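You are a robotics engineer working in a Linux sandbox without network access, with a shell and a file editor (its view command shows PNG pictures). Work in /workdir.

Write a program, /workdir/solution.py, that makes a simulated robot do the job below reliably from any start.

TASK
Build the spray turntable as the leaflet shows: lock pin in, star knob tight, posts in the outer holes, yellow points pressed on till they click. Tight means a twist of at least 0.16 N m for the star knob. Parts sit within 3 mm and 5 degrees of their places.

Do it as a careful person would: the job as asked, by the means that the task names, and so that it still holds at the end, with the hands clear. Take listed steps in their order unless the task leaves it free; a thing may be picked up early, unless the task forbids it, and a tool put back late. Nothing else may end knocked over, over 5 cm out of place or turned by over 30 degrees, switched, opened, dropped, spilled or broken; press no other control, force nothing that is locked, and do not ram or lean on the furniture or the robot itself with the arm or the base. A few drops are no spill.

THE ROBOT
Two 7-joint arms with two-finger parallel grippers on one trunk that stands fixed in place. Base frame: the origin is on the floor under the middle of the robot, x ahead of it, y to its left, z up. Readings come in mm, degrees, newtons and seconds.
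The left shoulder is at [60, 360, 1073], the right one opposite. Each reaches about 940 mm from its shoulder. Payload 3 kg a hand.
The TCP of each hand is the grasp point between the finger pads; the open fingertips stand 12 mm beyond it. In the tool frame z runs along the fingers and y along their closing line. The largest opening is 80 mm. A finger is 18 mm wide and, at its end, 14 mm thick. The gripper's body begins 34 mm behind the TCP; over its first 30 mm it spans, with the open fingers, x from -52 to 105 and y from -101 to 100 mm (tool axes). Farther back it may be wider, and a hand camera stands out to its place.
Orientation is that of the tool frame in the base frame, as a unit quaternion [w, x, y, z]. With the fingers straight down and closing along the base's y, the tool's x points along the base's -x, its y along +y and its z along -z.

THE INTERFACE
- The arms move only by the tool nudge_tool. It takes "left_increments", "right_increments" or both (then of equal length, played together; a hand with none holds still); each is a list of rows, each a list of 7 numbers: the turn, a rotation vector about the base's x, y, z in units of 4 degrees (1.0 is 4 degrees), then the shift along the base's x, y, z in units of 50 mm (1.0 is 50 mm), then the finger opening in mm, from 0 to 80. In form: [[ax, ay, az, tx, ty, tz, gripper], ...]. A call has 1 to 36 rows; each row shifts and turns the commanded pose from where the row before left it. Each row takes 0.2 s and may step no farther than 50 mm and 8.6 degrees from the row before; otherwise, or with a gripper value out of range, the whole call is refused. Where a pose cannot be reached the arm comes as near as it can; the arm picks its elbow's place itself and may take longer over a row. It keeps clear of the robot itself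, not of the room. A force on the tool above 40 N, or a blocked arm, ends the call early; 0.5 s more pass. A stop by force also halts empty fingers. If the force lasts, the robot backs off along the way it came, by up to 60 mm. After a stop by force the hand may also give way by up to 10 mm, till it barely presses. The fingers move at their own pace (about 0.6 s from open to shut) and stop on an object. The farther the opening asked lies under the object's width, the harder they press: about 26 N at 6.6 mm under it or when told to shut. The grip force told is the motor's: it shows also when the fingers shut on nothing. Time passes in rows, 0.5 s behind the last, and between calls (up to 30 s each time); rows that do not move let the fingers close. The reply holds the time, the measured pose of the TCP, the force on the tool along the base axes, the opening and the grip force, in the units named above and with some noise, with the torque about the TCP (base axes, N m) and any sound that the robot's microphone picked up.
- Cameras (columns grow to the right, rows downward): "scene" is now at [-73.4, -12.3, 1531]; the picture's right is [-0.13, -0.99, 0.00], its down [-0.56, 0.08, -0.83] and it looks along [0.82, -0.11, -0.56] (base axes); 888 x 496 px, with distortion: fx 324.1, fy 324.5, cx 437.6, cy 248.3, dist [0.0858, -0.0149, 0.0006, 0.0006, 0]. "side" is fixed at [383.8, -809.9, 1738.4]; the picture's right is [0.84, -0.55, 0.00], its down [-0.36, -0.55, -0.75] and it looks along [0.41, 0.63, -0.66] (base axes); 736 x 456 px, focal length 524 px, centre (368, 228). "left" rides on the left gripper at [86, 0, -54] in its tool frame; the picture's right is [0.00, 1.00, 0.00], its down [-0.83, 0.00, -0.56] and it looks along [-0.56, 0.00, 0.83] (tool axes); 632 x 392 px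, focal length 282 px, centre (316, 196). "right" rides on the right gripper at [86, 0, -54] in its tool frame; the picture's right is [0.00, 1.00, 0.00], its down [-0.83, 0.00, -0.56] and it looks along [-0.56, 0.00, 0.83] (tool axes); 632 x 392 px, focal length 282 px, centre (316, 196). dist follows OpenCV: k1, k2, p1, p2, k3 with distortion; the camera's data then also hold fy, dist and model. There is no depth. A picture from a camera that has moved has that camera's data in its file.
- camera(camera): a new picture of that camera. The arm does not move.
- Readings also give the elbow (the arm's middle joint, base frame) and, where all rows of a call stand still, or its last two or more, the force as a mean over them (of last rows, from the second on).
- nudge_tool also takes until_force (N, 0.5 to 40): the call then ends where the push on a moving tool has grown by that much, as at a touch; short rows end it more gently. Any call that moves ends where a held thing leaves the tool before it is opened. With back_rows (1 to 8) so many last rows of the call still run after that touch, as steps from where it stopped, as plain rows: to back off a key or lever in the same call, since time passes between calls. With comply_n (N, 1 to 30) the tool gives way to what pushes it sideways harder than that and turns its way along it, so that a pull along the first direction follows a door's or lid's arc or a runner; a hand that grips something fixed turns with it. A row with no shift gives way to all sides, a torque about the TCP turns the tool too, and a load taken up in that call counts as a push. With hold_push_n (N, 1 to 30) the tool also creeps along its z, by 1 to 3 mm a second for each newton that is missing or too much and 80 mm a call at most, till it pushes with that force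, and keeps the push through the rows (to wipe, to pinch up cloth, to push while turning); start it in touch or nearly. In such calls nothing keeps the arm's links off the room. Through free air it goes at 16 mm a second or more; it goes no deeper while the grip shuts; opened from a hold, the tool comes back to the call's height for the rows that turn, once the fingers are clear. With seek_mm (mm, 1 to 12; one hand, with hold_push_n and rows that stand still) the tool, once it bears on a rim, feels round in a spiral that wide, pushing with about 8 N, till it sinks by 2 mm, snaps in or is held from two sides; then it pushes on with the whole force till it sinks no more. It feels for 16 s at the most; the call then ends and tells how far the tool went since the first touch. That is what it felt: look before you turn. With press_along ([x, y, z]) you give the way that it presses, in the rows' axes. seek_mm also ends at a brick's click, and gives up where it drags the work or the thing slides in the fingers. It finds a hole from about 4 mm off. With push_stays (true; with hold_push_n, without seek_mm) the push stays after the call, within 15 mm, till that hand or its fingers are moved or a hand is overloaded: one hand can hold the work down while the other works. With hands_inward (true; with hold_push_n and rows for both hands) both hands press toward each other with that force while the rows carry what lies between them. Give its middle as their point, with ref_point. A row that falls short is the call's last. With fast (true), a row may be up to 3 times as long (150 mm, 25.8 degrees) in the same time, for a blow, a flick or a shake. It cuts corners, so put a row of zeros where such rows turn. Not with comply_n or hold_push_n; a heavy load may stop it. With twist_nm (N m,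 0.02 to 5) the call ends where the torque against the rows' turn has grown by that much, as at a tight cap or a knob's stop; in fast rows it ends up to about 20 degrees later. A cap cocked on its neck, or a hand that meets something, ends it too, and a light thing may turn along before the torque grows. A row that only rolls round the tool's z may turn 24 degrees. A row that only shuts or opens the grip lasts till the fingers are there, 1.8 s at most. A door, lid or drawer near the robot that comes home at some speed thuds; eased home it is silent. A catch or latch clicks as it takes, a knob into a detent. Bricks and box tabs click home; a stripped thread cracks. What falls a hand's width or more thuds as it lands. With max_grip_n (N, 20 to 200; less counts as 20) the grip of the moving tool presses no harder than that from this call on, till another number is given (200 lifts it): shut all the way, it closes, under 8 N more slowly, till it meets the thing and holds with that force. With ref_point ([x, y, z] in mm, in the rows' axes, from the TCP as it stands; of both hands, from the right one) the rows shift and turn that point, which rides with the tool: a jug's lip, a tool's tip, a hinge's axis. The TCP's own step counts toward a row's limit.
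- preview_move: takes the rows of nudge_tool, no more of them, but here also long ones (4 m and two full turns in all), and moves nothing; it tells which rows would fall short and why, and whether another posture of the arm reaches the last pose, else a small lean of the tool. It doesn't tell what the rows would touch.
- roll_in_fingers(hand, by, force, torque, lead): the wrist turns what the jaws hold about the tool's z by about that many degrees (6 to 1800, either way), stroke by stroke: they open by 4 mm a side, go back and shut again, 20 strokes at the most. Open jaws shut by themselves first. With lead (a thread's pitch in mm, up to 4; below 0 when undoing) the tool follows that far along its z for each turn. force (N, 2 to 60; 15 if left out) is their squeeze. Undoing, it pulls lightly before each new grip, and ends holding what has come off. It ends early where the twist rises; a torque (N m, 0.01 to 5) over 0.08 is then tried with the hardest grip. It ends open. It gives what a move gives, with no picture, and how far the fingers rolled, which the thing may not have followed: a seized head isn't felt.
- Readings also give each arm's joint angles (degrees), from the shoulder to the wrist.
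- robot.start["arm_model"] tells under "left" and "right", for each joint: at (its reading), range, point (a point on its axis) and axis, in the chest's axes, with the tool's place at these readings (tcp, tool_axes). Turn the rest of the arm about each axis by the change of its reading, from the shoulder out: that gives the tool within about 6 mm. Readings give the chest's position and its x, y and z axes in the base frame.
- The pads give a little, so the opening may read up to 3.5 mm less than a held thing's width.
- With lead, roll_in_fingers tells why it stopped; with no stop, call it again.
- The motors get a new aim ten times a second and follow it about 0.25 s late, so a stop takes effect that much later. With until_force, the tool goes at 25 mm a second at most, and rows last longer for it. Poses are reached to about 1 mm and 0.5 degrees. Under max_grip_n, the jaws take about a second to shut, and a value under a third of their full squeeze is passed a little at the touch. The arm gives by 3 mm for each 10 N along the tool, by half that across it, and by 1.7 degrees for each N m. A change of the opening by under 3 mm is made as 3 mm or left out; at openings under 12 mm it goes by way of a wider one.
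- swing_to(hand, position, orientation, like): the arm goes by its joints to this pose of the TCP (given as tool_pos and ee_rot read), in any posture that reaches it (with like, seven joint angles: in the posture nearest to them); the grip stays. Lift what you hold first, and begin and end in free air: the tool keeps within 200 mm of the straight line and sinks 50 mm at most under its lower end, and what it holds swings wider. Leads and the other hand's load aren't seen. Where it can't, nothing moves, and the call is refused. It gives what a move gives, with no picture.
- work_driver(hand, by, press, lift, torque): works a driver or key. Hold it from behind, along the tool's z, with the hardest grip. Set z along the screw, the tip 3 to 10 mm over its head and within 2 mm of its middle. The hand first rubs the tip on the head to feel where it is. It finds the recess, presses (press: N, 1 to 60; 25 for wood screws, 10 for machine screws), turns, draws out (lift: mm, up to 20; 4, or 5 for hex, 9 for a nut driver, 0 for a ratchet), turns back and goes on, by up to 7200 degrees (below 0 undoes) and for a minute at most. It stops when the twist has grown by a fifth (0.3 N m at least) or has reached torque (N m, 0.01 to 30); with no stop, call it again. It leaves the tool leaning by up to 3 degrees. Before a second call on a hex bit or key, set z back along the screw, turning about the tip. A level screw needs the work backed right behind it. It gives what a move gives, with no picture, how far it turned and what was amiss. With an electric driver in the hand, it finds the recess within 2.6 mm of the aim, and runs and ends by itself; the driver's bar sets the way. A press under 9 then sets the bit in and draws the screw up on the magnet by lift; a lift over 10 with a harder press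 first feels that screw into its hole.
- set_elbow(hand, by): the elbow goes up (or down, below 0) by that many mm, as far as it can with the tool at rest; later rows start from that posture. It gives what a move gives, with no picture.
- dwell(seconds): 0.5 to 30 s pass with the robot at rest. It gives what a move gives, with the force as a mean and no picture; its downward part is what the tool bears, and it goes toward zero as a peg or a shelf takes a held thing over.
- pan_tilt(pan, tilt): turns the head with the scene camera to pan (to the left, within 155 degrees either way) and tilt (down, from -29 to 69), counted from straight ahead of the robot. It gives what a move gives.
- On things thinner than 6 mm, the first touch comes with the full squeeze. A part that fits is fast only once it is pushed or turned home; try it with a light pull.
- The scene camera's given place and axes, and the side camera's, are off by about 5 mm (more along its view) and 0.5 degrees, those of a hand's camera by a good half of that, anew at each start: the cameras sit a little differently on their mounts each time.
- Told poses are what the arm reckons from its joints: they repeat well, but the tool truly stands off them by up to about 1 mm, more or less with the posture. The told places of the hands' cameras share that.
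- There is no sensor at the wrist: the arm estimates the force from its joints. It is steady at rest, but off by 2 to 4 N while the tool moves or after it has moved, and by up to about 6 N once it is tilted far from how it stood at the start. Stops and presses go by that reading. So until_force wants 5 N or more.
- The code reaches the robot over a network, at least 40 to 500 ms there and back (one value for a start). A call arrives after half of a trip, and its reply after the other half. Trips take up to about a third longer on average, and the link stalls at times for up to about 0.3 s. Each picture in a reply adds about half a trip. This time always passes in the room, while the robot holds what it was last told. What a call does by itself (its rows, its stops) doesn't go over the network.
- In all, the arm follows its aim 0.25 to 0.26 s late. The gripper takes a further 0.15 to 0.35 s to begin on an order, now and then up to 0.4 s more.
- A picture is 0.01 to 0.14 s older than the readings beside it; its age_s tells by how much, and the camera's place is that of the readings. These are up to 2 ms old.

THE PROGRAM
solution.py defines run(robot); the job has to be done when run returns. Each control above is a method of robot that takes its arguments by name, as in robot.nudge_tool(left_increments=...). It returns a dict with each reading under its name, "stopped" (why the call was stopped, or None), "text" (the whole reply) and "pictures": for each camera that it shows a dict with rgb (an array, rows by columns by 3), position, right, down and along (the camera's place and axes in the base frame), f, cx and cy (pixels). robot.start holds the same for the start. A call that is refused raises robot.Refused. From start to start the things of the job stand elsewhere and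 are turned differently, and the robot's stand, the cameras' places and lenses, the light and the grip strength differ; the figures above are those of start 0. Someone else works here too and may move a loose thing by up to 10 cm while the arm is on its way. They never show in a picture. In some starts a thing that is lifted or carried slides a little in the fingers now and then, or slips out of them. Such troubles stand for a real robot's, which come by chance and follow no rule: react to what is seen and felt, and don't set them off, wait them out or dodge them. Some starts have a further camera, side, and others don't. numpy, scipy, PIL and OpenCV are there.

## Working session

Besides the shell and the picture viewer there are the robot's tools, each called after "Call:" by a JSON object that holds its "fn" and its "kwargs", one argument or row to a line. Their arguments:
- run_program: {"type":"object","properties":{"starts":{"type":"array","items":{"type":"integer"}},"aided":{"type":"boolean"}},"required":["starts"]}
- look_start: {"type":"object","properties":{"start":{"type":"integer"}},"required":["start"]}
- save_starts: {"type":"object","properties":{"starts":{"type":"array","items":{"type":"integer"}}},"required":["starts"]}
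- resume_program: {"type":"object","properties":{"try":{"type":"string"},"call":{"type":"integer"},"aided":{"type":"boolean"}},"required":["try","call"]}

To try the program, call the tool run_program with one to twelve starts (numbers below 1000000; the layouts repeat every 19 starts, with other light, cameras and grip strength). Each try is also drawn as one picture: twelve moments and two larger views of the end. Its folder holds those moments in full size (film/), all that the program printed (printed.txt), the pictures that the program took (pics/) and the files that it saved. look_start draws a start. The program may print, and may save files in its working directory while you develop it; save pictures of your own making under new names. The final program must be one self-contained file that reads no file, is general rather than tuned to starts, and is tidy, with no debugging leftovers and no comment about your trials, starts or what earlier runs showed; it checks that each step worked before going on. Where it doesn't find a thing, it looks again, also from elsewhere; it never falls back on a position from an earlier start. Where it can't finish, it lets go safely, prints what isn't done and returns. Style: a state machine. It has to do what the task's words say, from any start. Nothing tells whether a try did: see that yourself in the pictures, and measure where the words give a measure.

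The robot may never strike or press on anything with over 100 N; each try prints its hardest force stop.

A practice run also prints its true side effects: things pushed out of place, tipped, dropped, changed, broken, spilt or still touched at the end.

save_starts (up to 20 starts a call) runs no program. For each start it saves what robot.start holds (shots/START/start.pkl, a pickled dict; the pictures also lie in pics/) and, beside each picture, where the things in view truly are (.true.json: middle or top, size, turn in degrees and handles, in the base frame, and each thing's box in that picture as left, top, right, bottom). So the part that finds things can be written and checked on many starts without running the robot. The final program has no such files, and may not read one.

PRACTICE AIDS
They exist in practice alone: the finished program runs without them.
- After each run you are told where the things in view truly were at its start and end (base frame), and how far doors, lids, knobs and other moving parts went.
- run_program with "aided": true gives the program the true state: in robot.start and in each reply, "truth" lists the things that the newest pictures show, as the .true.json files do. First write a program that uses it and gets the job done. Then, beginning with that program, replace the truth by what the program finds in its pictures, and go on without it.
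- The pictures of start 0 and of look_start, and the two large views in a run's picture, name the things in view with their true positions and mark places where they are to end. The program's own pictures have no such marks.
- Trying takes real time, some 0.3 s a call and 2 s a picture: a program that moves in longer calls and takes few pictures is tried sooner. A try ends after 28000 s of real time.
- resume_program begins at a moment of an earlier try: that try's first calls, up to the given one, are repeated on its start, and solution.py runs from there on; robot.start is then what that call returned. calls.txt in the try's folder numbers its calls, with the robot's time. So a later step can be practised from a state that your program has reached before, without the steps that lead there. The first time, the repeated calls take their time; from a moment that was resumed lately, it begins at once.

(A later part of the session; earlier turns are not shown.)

Call:
{"fn": "run_program", "kwargs": {
  "starts": [38,39,40,43,46,52,56,57,59,61,62,64]
}}

```text
start 38: the program ran to its end; ended at 1469 s after 804 calls; force stops 0; side effects: none; picture: runs/019_start38/film.png
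truly, at the start (base frame, mm): nylon roller middle [675.0, 300.0, 990.0], turned -89.0 degrees; nylon roller middle [675.0, 242.0, 990.0], turned -89.0 degrees; nylon roller middle [675.0, 184.0, 990.0], turned -89.0 degrees; nylon roller middle [675.0, 126.0, 990.0], turned -89.0 degrees; bronze bushing middle [745.0, 300.0, 996.0], turned -90.0 degrees; platter middle [880.0, 230.0, 994.0], turned -90.0 degrees; long arm middle [805.0, -480.0, 985.0], turned 0.0 degrees; short arm middle [770.0, -420.0, 985.0], turned 0.0 degrees; thick washer middle [745.0, 242.0, 985.0], turned -90.0 degrees; lock pin middle [745.0, 115.0, 1000.0], turned -90.0 degrees; riser post middle [670.0, -360.0, 999.0], turned -90.0 degrees; riser post middle [726.0, -360.0, 999.0], turned -90.0 degrees; riser post middle [782.0, -360.0, 999.0], turned -90.0 degrees; riser post middle [838.0, -360.0, 999.0], turned -90.0 degrees; star knob middle [745.0, 177.0, 989.0], turned -90.0 degrees; cone point middle [670.0, -297.0, 993.0], turned -90.0 degrees
truly, at the end (base frame, mm): nylon roller middle [692.0, -83.0, 1008.0], turned 89.0 degrees; nylon roller middle [753.0, -147.0, 1008.0], turned -1.0 degrees; nylon roller middle [817.0, -85.0, 1008.0], turned 90.0 degrees; bronze bushing middle [754.0, -84.0, 1012.0], turned -121.0 degrees; platter middle [754.0, -83.0, 1040.0], turned -91.0 degrees; long arm middle [754.0, -84.0, 1048.0], turned 90.0 degrees; short arm middle [754.0, -84.0, 1048.0], turned 179.0 degrees; thick washer middle [754.0, -84.0, 1059.0], turned -104.0 degrees; lock pin middle [702.0, -135.0, 1023.0], turned -91.0 degrees; riser post middle [754.0, 48.0, 1065.0], turned -101.0 degrees; riser post middle [848.0, -85.0, 1065.0], turned -106.0 degrees; riser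 post middle [753.0, -215.0, 1065.0], turned -75.0 degrees; riser post middle [660.0, -82.0, 1065.0], turned -91.0 degrees; star knob middle [754.0, -84.0, 1075.0], turned -121.0 degrees; cone point middle [848.0, -85.0, 1096.0], turned -71.0 degrees; cone point middle [754.0, 48.0, 1097.0], turned -69.0 degrees
the knob holds against 0.31 N m
the turntable is built

start 39: the program ran to its end; ended at 1306 s after 670 calls; force stops 0; side effects: none; picture: runs/019_start39/film.png
truly, at the start (base frame, mm): nylon roller middle [525.0, 350.0, 990.0], turned -89.0 degrees; nylon roller middle [525.0, 292.0, 990.0], turned -89.0 degrees; nylon roller middle [525.0, 234.0, 990.0], turned -89.0 degrees; nylon roller middle [525.0, 176.0, 990.0], turned -89.0 degrees; bronze bushing middle [595.0, 350.0, 996.0], turned -90.0 degrees; platter middle [730.0, 280.0, 994.0], turned -90.0 degrees; long arm middle [655.0, -430.0, 985.0], turned 0.0 degrees; short arm middle [620.0, -370.0, 985.0], turned 0.0 degrees; thick washer middle [595.0, 292.0, 985.0], turned -90.0 degrees; lock pin middle [595.0, 165.0, 1000.0], turned -90.0 degrees; riser post middle [520.0, -310.0, 999.0], turned -90.0 degrees; riser post middle [576.0, -310.0, 999.0], turned -90.0 degrees; riser post middle [632.0, -310.0, 999.0], turned -90.0 degrees; riser post middle [688.0, -310.0, 999.0], turned -90.0 degrees; star knob middle [595.0, 227.0, 989.0], turned -90.0 degrees; cone point middle [520.0, -247.0, 993.0], turned -90.0 degrees
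truly, at the end (base frame, mm): nylon roller middle [661.0, -36.0, 1008.0], turned -89.0 degrees; nylon roller middle [599.0, -98.0, 1008.0], turned 0.0 degrees; nylon roller middle [538.0, -37.0, 1008.0], turned 90.0 degrees; nylon roller middle [599.0, 25.0, 1008.0], turned 0.0 degrees; bronze bushing middle [599.0, -37.0, 1012.0], turned -114.0 degrees; platter middle [599.0, -37.0, 1040.0], turned -91.0 degrees; long arm middle [599.0, -37.0, 1049.0], turned 89.0 degrees; short arm middle [599.0, -37.0, 1048.0], turned -1.0 degrees; thick washer middle [599.0, -37.0, 1059.0], turned -121.0 degrees; lock pin middle [548.0, -88.0, 1023.0], turned -88.0 degrees; riser post middle [505.0, -35.0, 1065.0], turned -46.0 degrees; riser post middle [596.0, -169.0, 1066.0], turned -76.0 degrees; riser post middle [601.0, 95.0, 1066.0], turned -48.0 degrees; riser post middle [693.0, -39.0, 1066.0], turned -78.0 degrees; star knob middle [600.0, -37.0, 1075.0], turned -75.0 degrees; cone point middle [693.0, -39.0, 1097.0], turned -83.0 degrees
the knob holds against 0.30 N m
verify: the post is not seen to be home
the turntable is built

start 40: the program ran to its end; ended at 2499 s after 1303 calls; force stops 0; side effects: none; picture: runs/019_start40/film.png
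truly, at the start (base frame, mm): nylon roller middle [513.0, -230.0, 990.0], turned -134.0 degrees; nylon roller middle [472.0, -271.0, 990.0], turned -134.0 degrees; nylon roller middle [431.0, -312.0, 990.0], turned -134.0 degrees; nylon roller middle [390.0, -353.0, 990.0], turned -134.0 degrees; bronze bushing middle [562.0, -279.0, 996.0], turned -135.0 degrees; platter middle [608.0, -424.0, 994.0], turned -135.0 degrees; long arm middle [53.0, -873.0, 985.0], turned -45.0 degrees; short arm middle [71.0, -806.0, 985.0], turned -45.0 degrees; thick washer middle [521.0, -320.0, 985.0], turned -135.0 degrees; lock pin middle [431.0, -410.0, 1000.0], turned -135.0 degrees; riser post middle [42.0, -693.0, 999.0], turned -135.0 degrees; riser post middle [82.0, -733.0, 999.0], turned -135.0 degrees; riser post middle [122.0, -772.0, 999.0], turned -135.0 degrees; riser post middle [161.0, -812.0, 999.0], turned -135.0 degrees; star knob middle [475.0, -366.0, 989.0], turned -135.0 degrees; cone point middle [87.0, -648.0, 993.0], turned -135.0 degrees
truly, at the end (base frame, mm): nylon roller middle [254.0, -606.0, 1008.0], turned 137.0 degrees; nylon roller middle [340.0, -516.0, 1008.0], turned 137.0 degrees; nylon roller middle [342.0, -604.0, 1008.0], turned -132.0 degrees; nylon roller middle [252.0, -519.0, 1008.0], turned -133.0 degrees; bronze bushing middle [297.0, -562.0, 1012.0], turned 171.0 degrees; platter middle [298.0, -561.0, 1040.0], turned -134.0 degrees; long arm middle [297.0, -561.0, 1049.0], turned 46.0 degrees; short arm middle [298.0, -561.0, 1048.0], turned -44.0 degrees; thick washer middle [297.0, -561.0, 1059.0], turned 180.0 degrees; lock pin middle [224.0, -563.0, 1023.0], turned -167.0 degrees; riser post middle [206.0, -655.0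, 1066.0], turned -59.0 degrees; riser post middle [389.0, -466.0, 1066.0], turned -105.0 degrees; riser post middle [365.0, -627.0, 1066.0], turned -90.0 degrees; riser post middle [231.0, -495.0, 1065.0], turned -134.0 degrees; star knob middle [297.0, -561.0, 1075.0], turned -117.0 degrees; cone point middle [231.0, -495.0, 1097.0], turned -129.0 degrees
carry: the part has left the fingers
the knob holds against 0.47 N m
carry: the part has left the fingers
post 4 in its outer hole: it is not seen there any more
no grasp suits the post as it lies
no grasp suits the post as it lies
no grasp suits the post as it lies
no grasp suits the post as it lies
no grasp suits the post as it lies
no grasp suits the post as it lies
no grasp suits the post as it lies
giving up: dev: too many pictures
not done: post 4 in its outer hole; point 4 clicked on

start 43: the program ran to its end; ended at 1310 s after 796 calls; force stops 0; side effects: none; picture: runs/019_start43/film.png
truly, at the start (base frame, mm): nylon roller middle [675.0, 300.0, 990.0], turned -89.0 degrees; nylon roller middle [675.0, 242.0, 990.0], turned -89.0 degrees; nylon roller middle [675.0, 184.0, 990.0], turned -89.0 degrees; nylon roller middle [675.0, 126.0, 990.0], turned -89.0 degrees; bronze bushing middle [745.0, 300.0, 996.0], turned -90.0 degrees; platter middle [880.0, 230.0, 994.0], turned -90.0 degrees; long arm middle [805.0, -480.0, 985.0], turned 0.0 degrees; short arm middle [770.0, -420.0, 985.0], turned 0.0 degrees; thick washer middle [745.0, 242.0, 985.0], turned -90.0 degrees; lock pin middle [745.0, 115.0, 1000.0], turned -90.0 degrees; riser post middle [670.0, -360.0, 999.0], turned -90.0 degrees; riser post middle [726.0, -360.0, 999.0], turned -90.0 degrees; riser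 post middle [782.0, -360.0, 999.0], turned -90.0 degrees; riser post middle [838.0, -360.0, 999.0], turned -90.0 degrees; star knob middle [745.0, 177.0, 989.0], turned -90.0 degrees; cone point middle [670.0, -297.0, 993.0], turned -90.0 degrees
truly, at the end (base frame, mm): nylon roller middle [755.0, -23.0, 1008.0], turned 0.0 degrees; nylon roller middle [692.0, -85.0, 1008.0], turned -90.0 degrees; nylon roller middle [755.0, -147.0, 1008.0], turned -180.0 degrees; nylon roller middle [817.0, -85.0, 1008.0], turned 90.0 degrees; bronze bushing middle [755.0, -85.0, 1012.0], turned -124.0 degrees; platter middle [755.0, -85.0, 1040.0], turned -90.0 degrees; long arm middle [754.0, -85.0, 1049.0], turned 90.0 degrees; short arm middle [755.0, -85.0, 1048.0], turned 179.0 degrees; thick washer middle [755.0, -86.0, 1059.0], turned -106.0 degrees; lock pin middle [703.0, -137.0, 1023.0], turned -90.0 degrees; riser post middle [660.0, -84.0, 1065.0], turned -150.0 degrees; riser post middle [848.0, -87.0, 1065.0], turned -61.0 degrees; riser post middle [754.0, -217.0, 1065.0], turned -76.0 degrees; riser post middle [755.0, 47.0, 1066.0], turned -61.0 degrees; star knob middle [755.0, -85.0, 1075.0], turned -101.0 degrees; cone point middle [848.0, -87.0, 1097.0], turned -62.0 degrees
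the roller stopped 21.0 mm short of its seat
grasp: the fingers met something on the way down
the knob holds against 0.30 N m
the turntable is built

start 46: the program ran to its end; ended at 1720 s after 999 calls; force stops 0; side effects: none; picture: runs/019_start46/film.png
truly, at the start (base frame, mm): nylon roller middle [675.0, 300.0, 990.0], turned -89.0 degrees; nylon roller middle [675.0, 242.0, 990.0], turned -89.0 degrees; nylon roller middle [675.0, 184.0, 990.0], turned -89.0 degrees; nylon roller middle [675.0, 126.0, 990.0], turned -89.0 degrees; bronze bushing middle [745.0, 300.0, 996.0], turned -90.0 degrees; platter middle [880.0, 230.0, 994.0], turned -90.0 degrees; long arm middle [805.0, -480.0, 985.0], turned 0.0 degrees; short arm middle [770.0, -420.0, 985.0], turned 0.0 degrees; thick washer middle [745.0, 242.0, 985.0], turned -90.0 degrees; lock pin middle [745.0, 115.0, 1000.0], turned -90.0 degrees; riser post middle [670.0, -360.0, 999.0], turned -90.0 degrees; riser post middle [726.0, -360.0, 999.0], turned -90.0 degrees; riser post middle [782.0, -360.0, 999.0], turned -90.0 degrees; riser post middle [838.0, -360.0, 999.0], turned -90.0 degrees; star knob middle [745.0, 177.0, 989.0], turned -90.0 degrees; cone point middle [670.0, -297.0, 993.0], turned -90.0 degrees
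truly, at the end (base frame, mm): nylon roller middle [755.0, -23.0, 1008.0], turned 0.0 degrees; nylon roller middle [693.0, -85.0, 1008.0], turned -91.0 degrees; nylon roller middle [755.0, -147.0, 1008.0], turned 0.0 degrees; nylon roller middle [817.0, -85.0, 1008.0], turned 90.0 degrees; bronze bushing middle [755.0, -85.0, 1012.0], turned -112.0 degrees; platter middle [755.0, -86.0, 1040.0], turned -91.0 degrees; long arm middle [755.0, -85.0, 1048.0], turned 89.0 degrees; short arm middle [755.0, -86.0, 1048.0], turned 178.0 degrees; thick washer middle [755.0, -85.0, 1059.0], turned -96.0 degrees; lock pin middle [703.0, -136.0, 1023.0], turned -79.0 degrees; riser post middle [752.0, -218.0, 1065.0], turned -76.0 degrees; riser post middle [757.0, 46.0, 1065.0], turned -104.0 degrees; riser post middle [849.0, -88.0, 1065.0], turned -106.0 degrees; riser post middle [894.0, -335.0, 986.0], turned 76.0 degrees; star knob middle [755.0, -85.0, 1075.0], turned -113.0 degrees; cone point middle [670.0, -297.0, 993.0], turned -90.0 degrees
approach: the platter is not where it was
approach: the platter is not where it was
approach: the platter is not where it was
approach: the platter is not where it was
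approach: the platter is not where it was
approach: the platter is not where it was
approach: the platter is not where it was
approach: the platter is not where it was
approach: the platter is not where it was
approach: the platter is not where it was
the knob holds against 0.46 N m
carry: the part has left the fingers
not done: post 4 in its outer hole; point 1 clicked on; point 2 clicke

start 52: the program ran to its end; ended at 2479 s after 1305 calls; force stops 0; side effects: none; picture: runs/019_start52/film.png
truly, at the start (base frame, mm): nylon roller middle [525.0, 250.0, 990.0], turned -89.0 degrees; nylon roller middle [525.0, 192.0, 990.0], turned -89.0 degrees; nylon roller middle [525.0, 134.0, 990.0], turned -89.0 degrees; nylon roller middle [525.0, 76.0, 990.0], turned -89.0 degrees; bronze bushing middle [595.0, 250.0, 996.0], turned -90.0 degrees; platter middle [730.0, 180.0, 994.0], turned -90.0 degrees; long arm middle [655.0, -530.0, 985.0], turned 0.0 degrees; short arm middle [620.0, -470.0, 985.0], turned 0.0 degrees; thick washer middle [595.0, 192.0, 985.0], turned -90.0 degrees; lock pin middle [595.0, 65.0, 1000.0], turned -90.0 degrees; riser post middle [520.0, -410.0, 999.0], turned -90.0 degrees; riser post middle [576.0, -410.0, 999.0], turned -90.0 degrees; riser post middle [632.0, -410.0, 999.0], turned -90.0 degrees; riser post middle [688.0, -410.0, 999.0], turned -90.0 degrees; star knob middle [595.0, 127.0, 989.0], turned -90.0 degrees; cone point middle [520.0, -347.0, 993.0], turned -90.0 degrees
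truly, at the end (base frame, mm): nylon roller middle [623.0, 8.0, 1008.0], turned 150.0 degrees; nylon roller middle [538.0, -16.0, 1008.0], turned 60.0 degrees; nylon roller middle [646.0, -78.0, 1008.0], turned 60.0 degrees; nylon roller middle [562.0, -100.0, 1008.0], turned 150.0 degrees; bronze bushing middle [592.0, -47.0, 1012.0], turned 111.0 degrees; platter middle [592.0, -47.0, 1040.0], turned 151.0 degrees; long arm middle [592.0, -47.0, 1049.0], turned -29.0 degrees; short arm middle [592.0, -47.0, 1049.0], turned -119.0 degrees; thick washer middle [592.0, -47.0, 1059.0], turned 120.0 degrees; lock pin middle [573.0, 23.0, 1023.0], turned 121.0 degrees; riser post middle [707.0, -114.0, 986.0], turned 67.0 degrees; riser post middle [715.0, -94.0, 986.0], turned 61.0 degrees; riser post middle [708.0, -111.0, 1066.0], turned -63.0 degrees; riser post middle [564.0, -230.0, 986.0], turned -157.0 degrees; star knob middle [592.0, -47.0, 1075.0], turned 177.0 degrees; cone point middle [520.0, -347.0, 993.0], turned -90.0 degrees
tighten: the fingers stopped at 0.0 mm, not at 36
no grasp suits the star knob as it lies
the knob holds against 0.34 N m
verify: the star knob is not seen to be home
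the knob holds against 0.47 N m
verify: the post is not seen to be home
the post stopped 14.0 mm short of its seat
the post stopped 13.9 mm short of its seat
the post stopped 13.7 mm short of its seat
the post stopped 13.9 mm short of its seat
verify: the post is not seen to be home
verify: the post is not seen to be home
verify: the post is not seen to be home
no grasp suits the post as it lies
no grasp suits the post as it lies
no grasp suits the post as it lies
no grasp suits the post as it lies
no grasp suits the post as it lies
no grasp suits the post as it lies
no grasp suits the post as it lies
no grasp suits the post as it lies
giving up: dev: too many pictures
not done: post 1 in its outer hole; post 2 in its outer hole; post 3 i

start 56: the program ran to its end; ended at 1283 s after 766 calls; force stops 0; side effects: none; picture: runs/019_start56/film.png
truly, at the start (base frame, mm): nylon roller middle [625.0, 300.0, 990.0], turned -89.0 degrees; nylon roller middle [625.0, 242.0, 990.0], turned -89.0 degrees; nylon roller middle [625.0, 184.0, 990.0], turned -89.0 degrees; nylon roller middle [625.0, 126.0, 990.0], turned -89.0 degrees; bronze bushing middle [695.0, 300.0, 996.0], turned -90.0 degrees; platter middle [830.0, 230.0, 994.0], turned -90.0 degrees; long arm middle [755.0, -480.0, 985.0], turned 0.0 degrees; short arm middle [720.0, -420.0, 985.0], turned 0.0 degrees; thick washer middle [695.0, 242.0, 985.0], turned -90.0 degrees; lock pin middle [695.0, 115.0, 1000.0], turned -90.0 degrees; riser post middle [620.0, -360.0, 999.0], turned -90.0 degrees; riser post middle [676.0, -360.0, 999.0], turned -90.0 degrees; riser post middle [732.0, -360.0, 999.0], turned -90.0 degrees; riser post middle [788.0, -360.0, 999.0], turned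 -90.0 degrees; star knob middle [695.0, 177.0, 989.0], turned -90.0 degrees; cone point middle [620.0, -297.0, 993.0], turned -90.0 degrees
truly, at the end (base frame, mm): nylon roller middle [705.0, -22.0, 1008.0], turned 180.0 degrees; nylon roller middle [643.0, -85.0, 1008.0], turned -90.0 degrees; nylon roller middle [705.0, -147.0, 1008.0], turned 180.0 degrees; nylon roller middle [767.0, -85.0, 1008.0], turned 89.0 degrees; bronze bushing middle [705.0, -85.0, 1012.0], turned -110.0 degrees; platter middle [705.0, -86.0, 1040.0], turned -92.0 degrees; long arm middle [705.0, -85.0, 1049.0], turned 88.0 degrees; short arm middle [705.0, -85.0, 1049.0], turned 178.0 degrees; thick washer middle [705.0, -85.0, 1059.0], turned -101.0 degrees; lock pin middle [653.0, -136.0, 1023.0], turned -124.0 degrees; riser post middle [709.0, 46.0, 1066.0], turned -62.0 degrees; riser post middle [700.0, -218.0, 1066.0], turned -167.0 degrees; riser post middle [799.0, -88.0, 1066.0], turned 178.0 degrees; riser post middle [611.0, -82.0, 1066.0], turned -62.0 degrees; star knob middle [705.0, -85.0, 1075.0], turned -65.0 degrees; cone point middle [799.0, -88.0, 1097.0], turned -89.0 degrees
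the knob holds against 0.46 N m
the turntable is built

start 57: the program ran to its end; ended at 1447 s after 768 calls; force stops 0; side effects: none; picture: runs/019_start57/film.png
truly, at the start (base frame, mm): nylon roller middle [675.0, 300.0, 990.0], turned -89.0 degrees; nylon roller middle [675.0, 242.0, 990.0], turned -89.0 degrees; nylon roller middle [675.0, 184.0, 990.0], turned -89.0 degrees; nylon roller middle [675.0, 126.0, 990.0], turned -89.0 degrees; bronze bushing middle [745.0, 300.0, 996.0], turned -90.0 degrees; platter middle [880.0, 230.0, 994.0], turned -90.0 degrees; long arm middle [805.0, -480.0, 985.0], turned 0.0 degrees; short arm middle [770.0, -420.0, 985.0], turned 0.0 degrees; thick washer middle [745.0, 242.0, 985.0], turned -90.0 degrees; lock pin middle [745.0, 115.0, 1000.0], turned -90.0 degrees; riser post middle [670.0, -360.0, 999.0], turned -90.0 degrees; riser post middle [726.0, -360.0, 999.0], turned -90.0 degrees; riser post middle [782.0, -360.0, 999.0], turned -90.0 degrees; riser post middle [838.0, -360.0, 999.0], turned -90.0 degrees; star knob middle [745.0, 177.0, 989.0], turned -90.0 degrees; cone point middle [670.0, -297.0, 993.0], turned -90.0 degrees
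truly, at the end (base frame, mm): nylon roller middle [755.0, -23.0, 1008.0], turned 0.0 degrees; nylon roller middle [692.0, -85.0, 1008.0], turned -89.0 degrees; nylon roller middle [755.0, -148.0, 1008.0], turned 180.0 degrees; nylon roller middle [817.0, -85.0, 1008.0], turned 90.0 degrees; bronze bushing middle [755.0, -85.0, 1012.0], turned -104.0 degrees; platter middle [755.0, -85.0, 1040.0], turned -90.0 degrees; long arm middle [755.0, -85.0, 1049.0], turned 90.0 degrees; short arm middle [755.0, -85.0, 1049.0], turned 180.0 degrees; thick washer middle [756.0, -85.0, 1059.0], turned -105.0 degrees; lock pin middle [703.0, -137.0, 1023.0], turned -91.0 degrees; riser post middle [755.0, -216.0, 1066.0], turned -75.0 degrees; riser post middle [754.0, 47.0, 1066.0], turned -104.0 degrees; riser post middle [849.0, -85.0, 1065.0], turned -15.0 degrees; riser post middle [661.0, -84.0, 1066.0], turned -78.0 degrees; star knob middle [755.0, -85.0, 1075.0], turned -72.0 degrees; cone point middle [849.0, -85.0, 1097.0], turned -72.0 degrees
the knob holds against 0.35 N m
the turntable is built

start 59: the program ran to its end; ended at 1882 s after 1074 calls; force stops 1, the hardest at 50 N; side effects: none; picture: runs/019_start59/film.png
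truly, at the start (base frame, mm): nylon roller middle [513.0, -230.0, 990.0], turned -134.0 degrees; nylon roller middle [472.0, -271.0, 990.0], turned -134.0 degrees; nylon roller middle [431.0, -312.0, 990.0], turned -134.0 degrees; nylon roller middle [390.0, -353.0, 990.0], turned -134.0 degrees; bronze bushing middle [562.0, -279.0, 996.0], turned -135.0 degrees; platter middle [608.0, -424.0, 994.0], turned -135.0 degrees; long arm middle [53.0, -873.0, 985.0], turned -45.0 degrees; short arm middle [71.0, -806.0, 985.0], turned -45.0 degrees; thick washer middle [521.0, -320.0, 985.0], turned -135.0 degrees; lock pin middle [431.0, -410.0, 1000.0], turned -135.0 degrees; riser post middle [43.0, -693.0, 999.0], turned -135.0 degrees; riser post middle [82.0, -733.0, 999.0], turned -135.0 degrees; riser post middle [122.0, -772.0, 999.0], turned -135.0 degrees; riser post middle [161.0, -812.0, 999.0], turned -135.0 degrees; star knob middle [475.0, -366.0, 989.0], turned -135.0 degrees; cone point middle [87.0, -648.0, 993.0], turned -135.0 degrees
truly, at the end (base frame, mm): nylon roller middle [270.0, -625.0, 1008.0], turned 126.0 degrees; nylon roller middle [371.0, -553.0, 1008.0], turned -55.0 degrees; nylon roller middle [356.0, -639.0, 1008.0], turned 36.0 degrees; nylon roller middle [285.0, -539.0, 1008.0], turned -144.0 degrees; bronze bushing middle [320.0, -589.0, 1012.0], turned 162.0 degrees; platter middle [321.0, -589.0, 1040.0], turned -145.0 degrees; long arm middle [320.0, -589.0, 1049.0], turned 35.0 degrees; short arm middle [320.0, -589.0, 1049.0], turned -55.0 degrees; thick washer middle [320.0, -589.0, 1060.0], turned 170.0 degrees; lock pin middle [248.0, -576.0, 1023.0], turned -178.0 degrees; riser post middle [43.0, -693.0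, 999.0], turned -135.0 degrees; riser post middle [83.0, -733.0, 999.0], turned -135.0 degrees; riser post middle [122.0, -772.0, 999.0], turned -135.0 degrees; riser post middle [162.0, -812.0, 999.0], turned -135.0 degrees; star knob middle [321.0, -589.0, 1079.0], turned 60.0 degrees; cone point middle [88.0, -649.0, 993.0], turned -135.0 degrees
approach: the star knob is not where it was
tighten: the part has left the fingers
carry: the part has left the fingers
carry: the part has left the fingers
no grasp suits the star knob as it lies
no grasp suits the star knob as it lies
no grasp suits the star knob as it lies
approach: the star knob is not where it was
no grasp suits the star knob as it lies
no grasp suits the star knob as it lies
drag: stopped in row 2 (right hand): the force on the tool passed its 
no grasp suits the star knob as it lies
carry: the part has left the fingers
giving up: star knob tight did not work in 14 tries
not done: star knob tight; post 1 in its outer hole; post 2 in its out

start 61: the program ran to its end; ended at 3769 s after 2725 calls; force stops 0; side effects: none; picture: runs/019_start61/film.png
truly, at the start (base frame, mm): nylon roller middle [525.0, 350.0, 990.0], turned -89.0 degrees; nylon roller middle [525.0, 292.0, 990.0], turned -89.0 degrees; nylon roller middle [525.0, 234.0, 990.0], turned -89.0 degrees; nylon roller middle [525.0, 176.0, 990.0], turned -89.0 degrees; bronze bushing middle [595.0, 350.0, 996.0], turned -90.0 degrees; platter middle [730.0, 280.0, 994.0], turned -90.0 degrees; long arm middle [655.0, -430.0, 985.0], turned 0.0 degrees; short arm middle [620.0, -370.0, 985.0], turned 0.0 degrees; thick washer middle [595.0, 292.0, 985.0], turned -90.0 degrees; lock pin middle [595.0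, 165.0, 1000.0], turned -90.0 degrees; riser post middle [520.0, -310.0, 999.0], turned -90.0 degrees; riser post middle [576.0, -310.0, 999.0], turned -90.0 degrees; riser post middle [632.0, -310.0, 999.0], turned -90.0 degrees; riser post middle [688.0, -310.0, 999.0], turned -90.0 degrees; star knob middle [595.0, 227.0, 989.0], turned -90.0 degrees; cone point middle [520.0, -247.0, 993.0], turned -90.0 degrees
truly, at the end (base frame, mm): nylon roller middle [664.0, -45.0, 1008.0], turned 81.0 degrees; nylon roller middle [593.0, -95.0, 1008.0], turned -10.0 degrees; nylon roller middle [542.0, -24.0, 1008.0], turned -99.0 degrees; nylon roller middle [613.0, 27.0, 1008.0], turned 170.0 degrees; bronze bushing middle [603.0, -34.0, 1012.0], turned -118.0 degrees; platter middle [603.0, -35.0, 1040.0], turned -101.0 degrees; long arm middle [603.0, -35.0, 1049.0], turned 79.0 degrees; short arm middle [603.0, -35.0, 1048.0], turned -11.0 degrees; thick washer middle [603.0, -34.0, 1059.0], turned -129.0 degrees; lock pin middle [543.0, -76.0, 1023.0], turned -100.0 degrees; riser post middle [578.0, -165.0, 1066.0], turned -71.0 degrees; riser post middle [628.0, 95.0, 1066.0], turned -56.0 degrees; riser post middle [695.0, -53.0, 1065.0], turned -86.0 degrees; riser post middle [510.0, -17.0, 1065.0], turned -70.0 degrees; star knob middle [603.0, -34.0, 1075.0], turned -83.0 degrees; cone point middle [695.0, -53.0, 1097.0], turned -92.0 degrees
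verify: the platter is not seen to be home
tighten: the knob does not get tight
tighten: the knob does not get tight
carry: the part has left the fingers
carry: the part has left the fingers
carry: the part has left the fingers
carry: the part has left the fingers
carry: the part has left the fingers
tighten: the knob does not get tight
the knob holds against 0.37 N m
no grasp suits the point as it lies
no grasp suits the point as it lies
no grasp suits the point as it lies
no grasp suits the point as it lies
the turntable is built

start 62: the program ran to its end; ended at 3916 s after 1918 calls; force stops 0; side effects: none; picture: runs/019_start62/film.png
truly, at the start (base frame, mm): nylon roller middle [675.0, 300.0, 990.0], turned -89.0 degrees; nylon roller middle [675.0, 242.0, 990.0], turned -89.0 degrees; nylon roller middle [675.0, 184.0, 990.0], turned -89.0 degrees; nylon roller middle [675.0, 126.0, 990.0], turned -89.0 degrees; bronze bushing middle [745.0, 300.0, 996.0], turned -90.0 degrees; platter middle [880.0, 230.0, 994.0], turned -90.0 degrees; long arm middle [805.0, -480.0, 985.0], turned 0.0 degrees; short arm middle [770.0, -420.0, 985.0], turned 0.0 degrees; thick washer middle [745.0, 242.0, 985.0], turned -90.0 degrees; lock pin middle [745.0, 115.0, 1000.0], turned -90.0 degrees; riser post middle [670.0, -360.0, 999.0], turned -90.0 degrees; riser post middle [726.0, -360.0, 999.0], turned -90.0 degrees; riser post middle [782.0, -360.0, 999.0], turned -90.0 degrees; riser post middle [838.0, -360.0, 999.0], turned -90.0 degrees; star knob middle [745.0, 177.0, 989.0], turned -90.0 degrees; cone point middle [670.0, -297.0, 993.0], turned -90.0 degrees
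truly, at the end (base frame, mm): nylon roller middle [770.0, -23.0, 1008.0], turned -18.0 degrees; nylon roller middle [692.0, -62.0, 1008.0], turned 72.0 degrees; nylon roller middle [732.0, -140.0, 1008.0], turned 162.0 degrees; nylon roller middle [811.0, -100.0, 1008.0], turned 72.0 degrees; bronze bushing middle [751.0, -81.0, 1012.0], turned -134.0 degrees; platter middle [751.0, -81.0, 1040.0], turned -107.0 degrees; long arm middle [752.0, -81.0, 1049.0], turned 73.0 degrees; short arm middle [752.0, -81.0, 1049.0], turned 163.0 degrees; thick washer middle [751.0, -82.0, 1059.0], turned -123.0 degrees; lock pin middle [687.0, -115.0, 1023.0], turned -95.0 degrees; riser post middle [873.0, -124.0, 986.0], turned 153.0 degrees; riser post middle [866.0, -101.0, 988.0], turned 108.0 degrees; riser post middle [856.0, -72.0, 986.0], turned -1.0 degrees; riser post middle [876.0, -63.0, 986.0], turned 2.0 degrees; star knob middle [751.0, -81.0, 1075.0], turned -90.0 degrees; cone point middle [670.0, -297.0, 993.0], turned -90.0 degrees
tighten: the knob does not get tight
the knob holds against 0.35 N m
verify: the post is not seen to be home
verify: the post is not seen to be home
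verify: the post is not seen to be home
verify: the post is not seen to be home
no grasp suits the post as it lies
no grasp suits the post as it lies
approach: the post is not where it was
survey: the right arm did not reach its pose
no grasp suits the post as it lies
no grasp suits the post as it lies
no grasp suits the post as it lies
no grasp suits the post as it lies
no grasp suits the post as it lies
no grasp suits the post as it lies
no grasp suits the post as it lies
giving up: post 1 in its outer hole did not work in 14 tries
not done: post 1 in its outer hole; post 2 in its outer hole; post 3 i

start 64: the program ran to its end; ended at 2208 s after 1265 calls; force stops 1, the hardest at 43 N; side effects: none; picture: runs/019_start64/film.png
truly, at the start (base frame, mm): nylon roller middle [575.0, 300.0, 990.0], turned -89.0 degrees; nylon roller middle [575.0, 242.0, 990.0], turned -89.0 degrees; nylon roller middle [575.0, 184.0, 990.0], turned -89.0 degrees; nylon roller middle [575.0, 126.0, 990.0], turned -89.0 degrees; bronze bushing middle [645.0, 300.0, 996.0], turned -90.0 degrees; platter middle [780.0, 230.0, 994.0], turned -90.0 degrees; long arm middle [705.0, -480.0, 985.0], turned 0.0 degrees; short arm middle [670.0, -420.0, 985.0], turned 0.0 degrees; thick washer middle [645.0, 242.0, 985.0], turned -90.0 degrees; lock pin middle [645.0, 115.0, 1000.0], turned -90.0 degrees; riser post middle [570.0, -360.0, 999.0], turned -90.0 degrees; riser post middle [626.0, -360.0, 999.0], turned -90.0 degrees; riser post middle [682.0, -360.0, 999.0], turned -90.0 degrees; riser post middle [738.0, -360.0, 999.0], turned -90.0 degrees; star knob middle [645.0, 177.0, 989.0], turned -90.0 degrees; cone point middle [570.0, -297.0, 993.0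], turned -90.0 degrees
truly, at the end (base frame, mm): nylon roller middle [668.0, -19.0, 1008.0], turned -13.0 degrees; nylon roller middle [593.0, -66.0, 1008.0], turned -103.0 degrees; nylon roller middle [639.0, -141.0, 1008.0], turned 167.0 degrees; nylon roller middle [713.0, -94.0, 1008.0], turned -103.0 degrees; bronze bushing middle [653.0, -80.0, 1012.0], turned -128.0 degrees; platter middle [653.0, -80.0, 1040.0], turned -103.0 degrees; long arm middle [653.0, -79.0, 1049.0], turned 77.0 degrees; short arm middle [653.0, -80.0, 1048.0], turned -14.0 degrees; thick washer middle [653.0, -80.0, 1059.0], turned -109.0 degrees; lock pin middle [591.0, -118.0, 1023.0], turned -89.0 degrees; riser post middle [744.0, -102.0, 1065.0], turned -86.0 degrees; riser post middle [561.0, -57.0, 1065.0], turned -93.0 degrees; riser post middle [683.0, 49.0, 1066.0], turned -60.0 degrees; riser post middle [622.0, -208.0, 1066.0], turned -102.0 degrees; star knob middle [653.0, -80.0, 1075.0], turned -119.0 degrees; cone point middle [744.0, -102.0, 1097.0], turned -83.0 degrees
tighten: the fingers stopped at 26.3 mm, not at 36
approach: the star knob is not where it was
carry: the part has left the fingers
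no grasp suits the star knob as it lies
the knob holds against 0.29 N m
verify: the post is not seen to be home
no grasp suits the post as it lies
no grasp suits the point as it lies
no grasp suits the point as it lies
no grasp suits the point as it lies
no grasp suits the point as it lies
no grasp suits the point as it lies
no grasp suits the point as it lies
no grasp suits the point as it lies
no grasp suits the point as it lies
no grasp suits the point as it lies
no grasp suits the point as it lies
no grasp suits the point as it lies
no grasp suits the point as it lies
no grasp suits the point as it lies
no grasp suits the point as it lies
giving up: point 4 clicked on did not work in 14 tries
not done: point 4 clicked on
```

```bash
cd /workdir && cat > dev/knob.sh <<'E'
#!/bin/bash
awk '/== star knob/{f=1} /== post/{exit} f' runs/$1/log.txt | grep -v "^      pic\|sight_\|approach q\|verify q\|\] carry\|\] release\|^$" | sed -e "s/the commanded pose now lies.*got//; s/the commanded pose is now the measured one//; s/the force on the tool changed by as much as was asked/TOUCH/; s/it sank and bears again, or is held from two sides/SANK/; s/the torque grew by the amount asked/TWIST/; s/stopped in //; s/\['hold_push_n', 'seek_mm', 'press_along'\]/SEEK/; s/\['until_force'\]//; s/\['twist_nm'\]//; s/tool went since the first touch//; s/  */ /g" | awk '/stroke to/{printf "%s/%s ", substr($4,4), $6; s=1; next} {if(s)print ""; s=0; print substr($0,1,175)}' | head -${2:-20}
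E
chmod +x dev/knob.sh; for r in 52 62 61; do echo "--- $r"; dev/knob.sh 019_start$r 16; done
```

```text
--- 52
[312 t544 c0.6] choose == star knob tight: right cost 0.0 grip [ 0. 0. 23.] yaw 30 lean 0 -> yaw 60 lean 0 mounting True
[317 t561 c0.3] approach 
[325 t574 c0.0] grasp w 34.0 gf 34 q [ 25. 38. 24. 77. -16. 68. 20.]
[334 t586 c0.2] align inhand [ 0.05 0.01 0.08 0.14 -1.38 0.19] seat [-0.26 -0.79 -0.02]
 #335 ["row 9 (right hand): TOUCH; "] [604.9, -137.0, 1097.0] [-0.5, 0.5, 1.1]
 #336 SEEK ['the right : [0.2, 2.2, -3.4]', 'row 3 (right hand): SANK; '] [605.3, -135.2, 1093.8] [0.6, -0.6, 0.9]
[337 t595 c0.1] insert inhand [ 0.08 0.03 0.14 0.1 -2.6 0.21] seat [-0.26 -0.79 -0.02] at [0.7 1.59 0.23] q [ 0. 8. 24. 106. -4. 68. -35.]
93.2/-0.05 94.0/0.00 92.4/0.00 92.4/0.02 90.8/-0.05 90.5/-0.02 89.8/0.00 89.9/0.00 88.4/0.03 87.9/0.00 87.3/-0.15 88.0/-0.27 
 #397 ['row 33 (right hand): TWIST; '] [602.1, -147.6, 1087.1] [0.6, -1.3, 1.5]
86.8/-0.08 
tighten: the fingers stopped at 0.0 mm, not at 36
[402 t886 c0.0] recover 
[414 t904 c10.3] survey 
 star knob [ 58.73 -71.74 20.71] lean 105 
 SEARCH star knob 0.00; star knob 0.03; star knob 0.43; star knob 0.16; star knob 0.02; star knob 0.37; point 0.12; point 0.06; point 0.17; point 0.14 missing ['point']
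 base [ 605.02 -135.63 976.46] yaw -0.02 left [ 1.66 -1.13 3.65 -0.13 0.07 -0.03] right [-0.79 -4.46 0.73 -0.14 0.07 0.21]
--- 62
[338 t669 c0.6] choose == star knob tight: left cost 6.6 grip [ 0. 0. 20.] yaw -30 lean 20 -> yaw 0 lean 20 mounting True
[341 t676 c0.2] approach 
[346 t686 c0.0] grasp w 34.5 gf 42 q [ 14. 24. 0. 104. 9. 34. -22.]
[355 t700 c0.2] align inhand [-0.08 0.05 -0.12 0.02 -0.91 -0. ] seat [ 0.67 0.13 -0.05]
 #356 ["row 9 (left hand): TOUCH; "] [755.0, -84.3, 1089.9] [-1.2, 1.1, -0.4]
[357 t703 c0.2] insert inhand [ 0.07 -0.02 0.1 -0.14 -2.72 0.11] seat [ 0.67 0.13 -0.05] at [-0.08 0.24 0.09] q [38. 50. -7. 46. -6. 69. 35.]
89.7/0.01 90.1/-0.01 89.3/0.01 89.6/-0.03 89.2/-0.06 89.0/0.07 89.2/0.06 88.9/-0.04 89.0/-0.03 87.9/0.04 88.3/0.03 88.7/-0.18 88.8/0.00 88.4/-0.05 88.0/-0.06 87.0/-0.18 87.7/-0.10 88.1/-0.06 87.8/-0.05 86.6/-0.02 88.0/-0.05 86.0/-0.02 86.8/0.08 86.2/0.07 86.0/0.05 86.6/0.07 85.6/-0.02 85.8/0.07 85.5/-0.01 86.4/-0.01 84.8/0.03 85.7/0.02 85.3/0.06 85.1/0.04 
 #494 ['row 6 (left hand): TWIST; '] [754.0, -85.3, 1084.7] [1.4, 1.0, 0.7]
84.6/0.01 84.7/0.03 85.8/0.03 83.9/-0.01 84.8/0.00 84.4/0.04 84.5/0.03 84.2/0.04 84.5/0.10 83.9/-0.02 84.4/-0.03 83.3/-0.08 82.7/-0.03 83.8/-0.11 82.6/0.05 84.4/-0.08 83.3/-0.10 83.0/-0.13 84.0/-0.08 83.4/-0.13 83.9/-0.11 83.3/-0.07 83.2/-0.08 83.7/-0.04 83.7/-0.01 83.3/0.03 83.2/0.02 83.9/0.08 83.2/0.02 83.2/-0.03 84.0/0.00 82.9/0.05 84.1/-0.01 83.0/-0.04 84.0/-0.09 83.1/-0.02 84.0/-0.02 83.7/-0.08 
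 #646 ['row 4 (left hand): TWIST; '] [756.8, -85.3, 1082.8] [0.8, -1.0, 0.2]
82.9/0.02 82.8/-0.03 84.2/-0.03 83.4/0.00 83.6/-0.11 
tighten: the knob does not get tight
[664 t1486 c0.0] recover 
[694 t1540 c9.6] survey 
 star knob [ 0.13 -0.5 102.24] lean 1 
 SEARCH missing []
--- 61
[373 t613 c0.6] choose == star knob tight: left cost 0.0 grip [ 0. 0. 23.] yaw -30 lean 0 -> yaw 0 lean 0 mounting True
[376 t618 c0.2] approach 
[382 t627 c0.0] grasp w 34.1 gf 27 q [ 26. 5. -12. 123. 1. 52. -16.]
[387 t633 c0.1] align inhand [-0.08 -0.1 -0.12 0.02 -1.09 0.01] seat [-0.55 0.14 -0.03]
[389 t636 c0.0] insert inhand [-0.05 -0.07 -0.09 -0.03 -1.89 0.03] seat [-0.55 0.14 -0.03] at [0.78 0.12 0.65] q [42. 22. -8. 85. 4. 74. 34.]
93.4/-0.04 94.1/-0.03 93.8/-0.15 92.7/-0.05 91.5/0.14 90.9/0.05 90.7/-0.09 89.1/0.00 89.3/0.14 
 #434 ['row 10 (left hand): TWIST; '] [605.0, -34.8, 1088.4] [-1.0, 1.4, 1.1]
88.4/0.19 
 #438 ['row 3 (left hand): TWIST; '] [605.1, -34.8, 1088.3] [-1.2, 0.1, -0.6]
88.3/-0.06 
 #442 ['row 2 (left hand): TWIST; '] [605.1, -34.8, 1088.3] [-0.3, -0.6, -0.1]
88.3/-0.02 
 #446 ['row 2 (left hand): TWIST; '] [605.1, -34.8, 1088.3] [0.0, -0.3, 0.6]
88.3/-0.07 
 #450 ['row 2 (left hand): TWIST; '] [605.1, -34.7, 1088.3] [0.3, 1.3, 0.6]
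88.3/-0.08 
```

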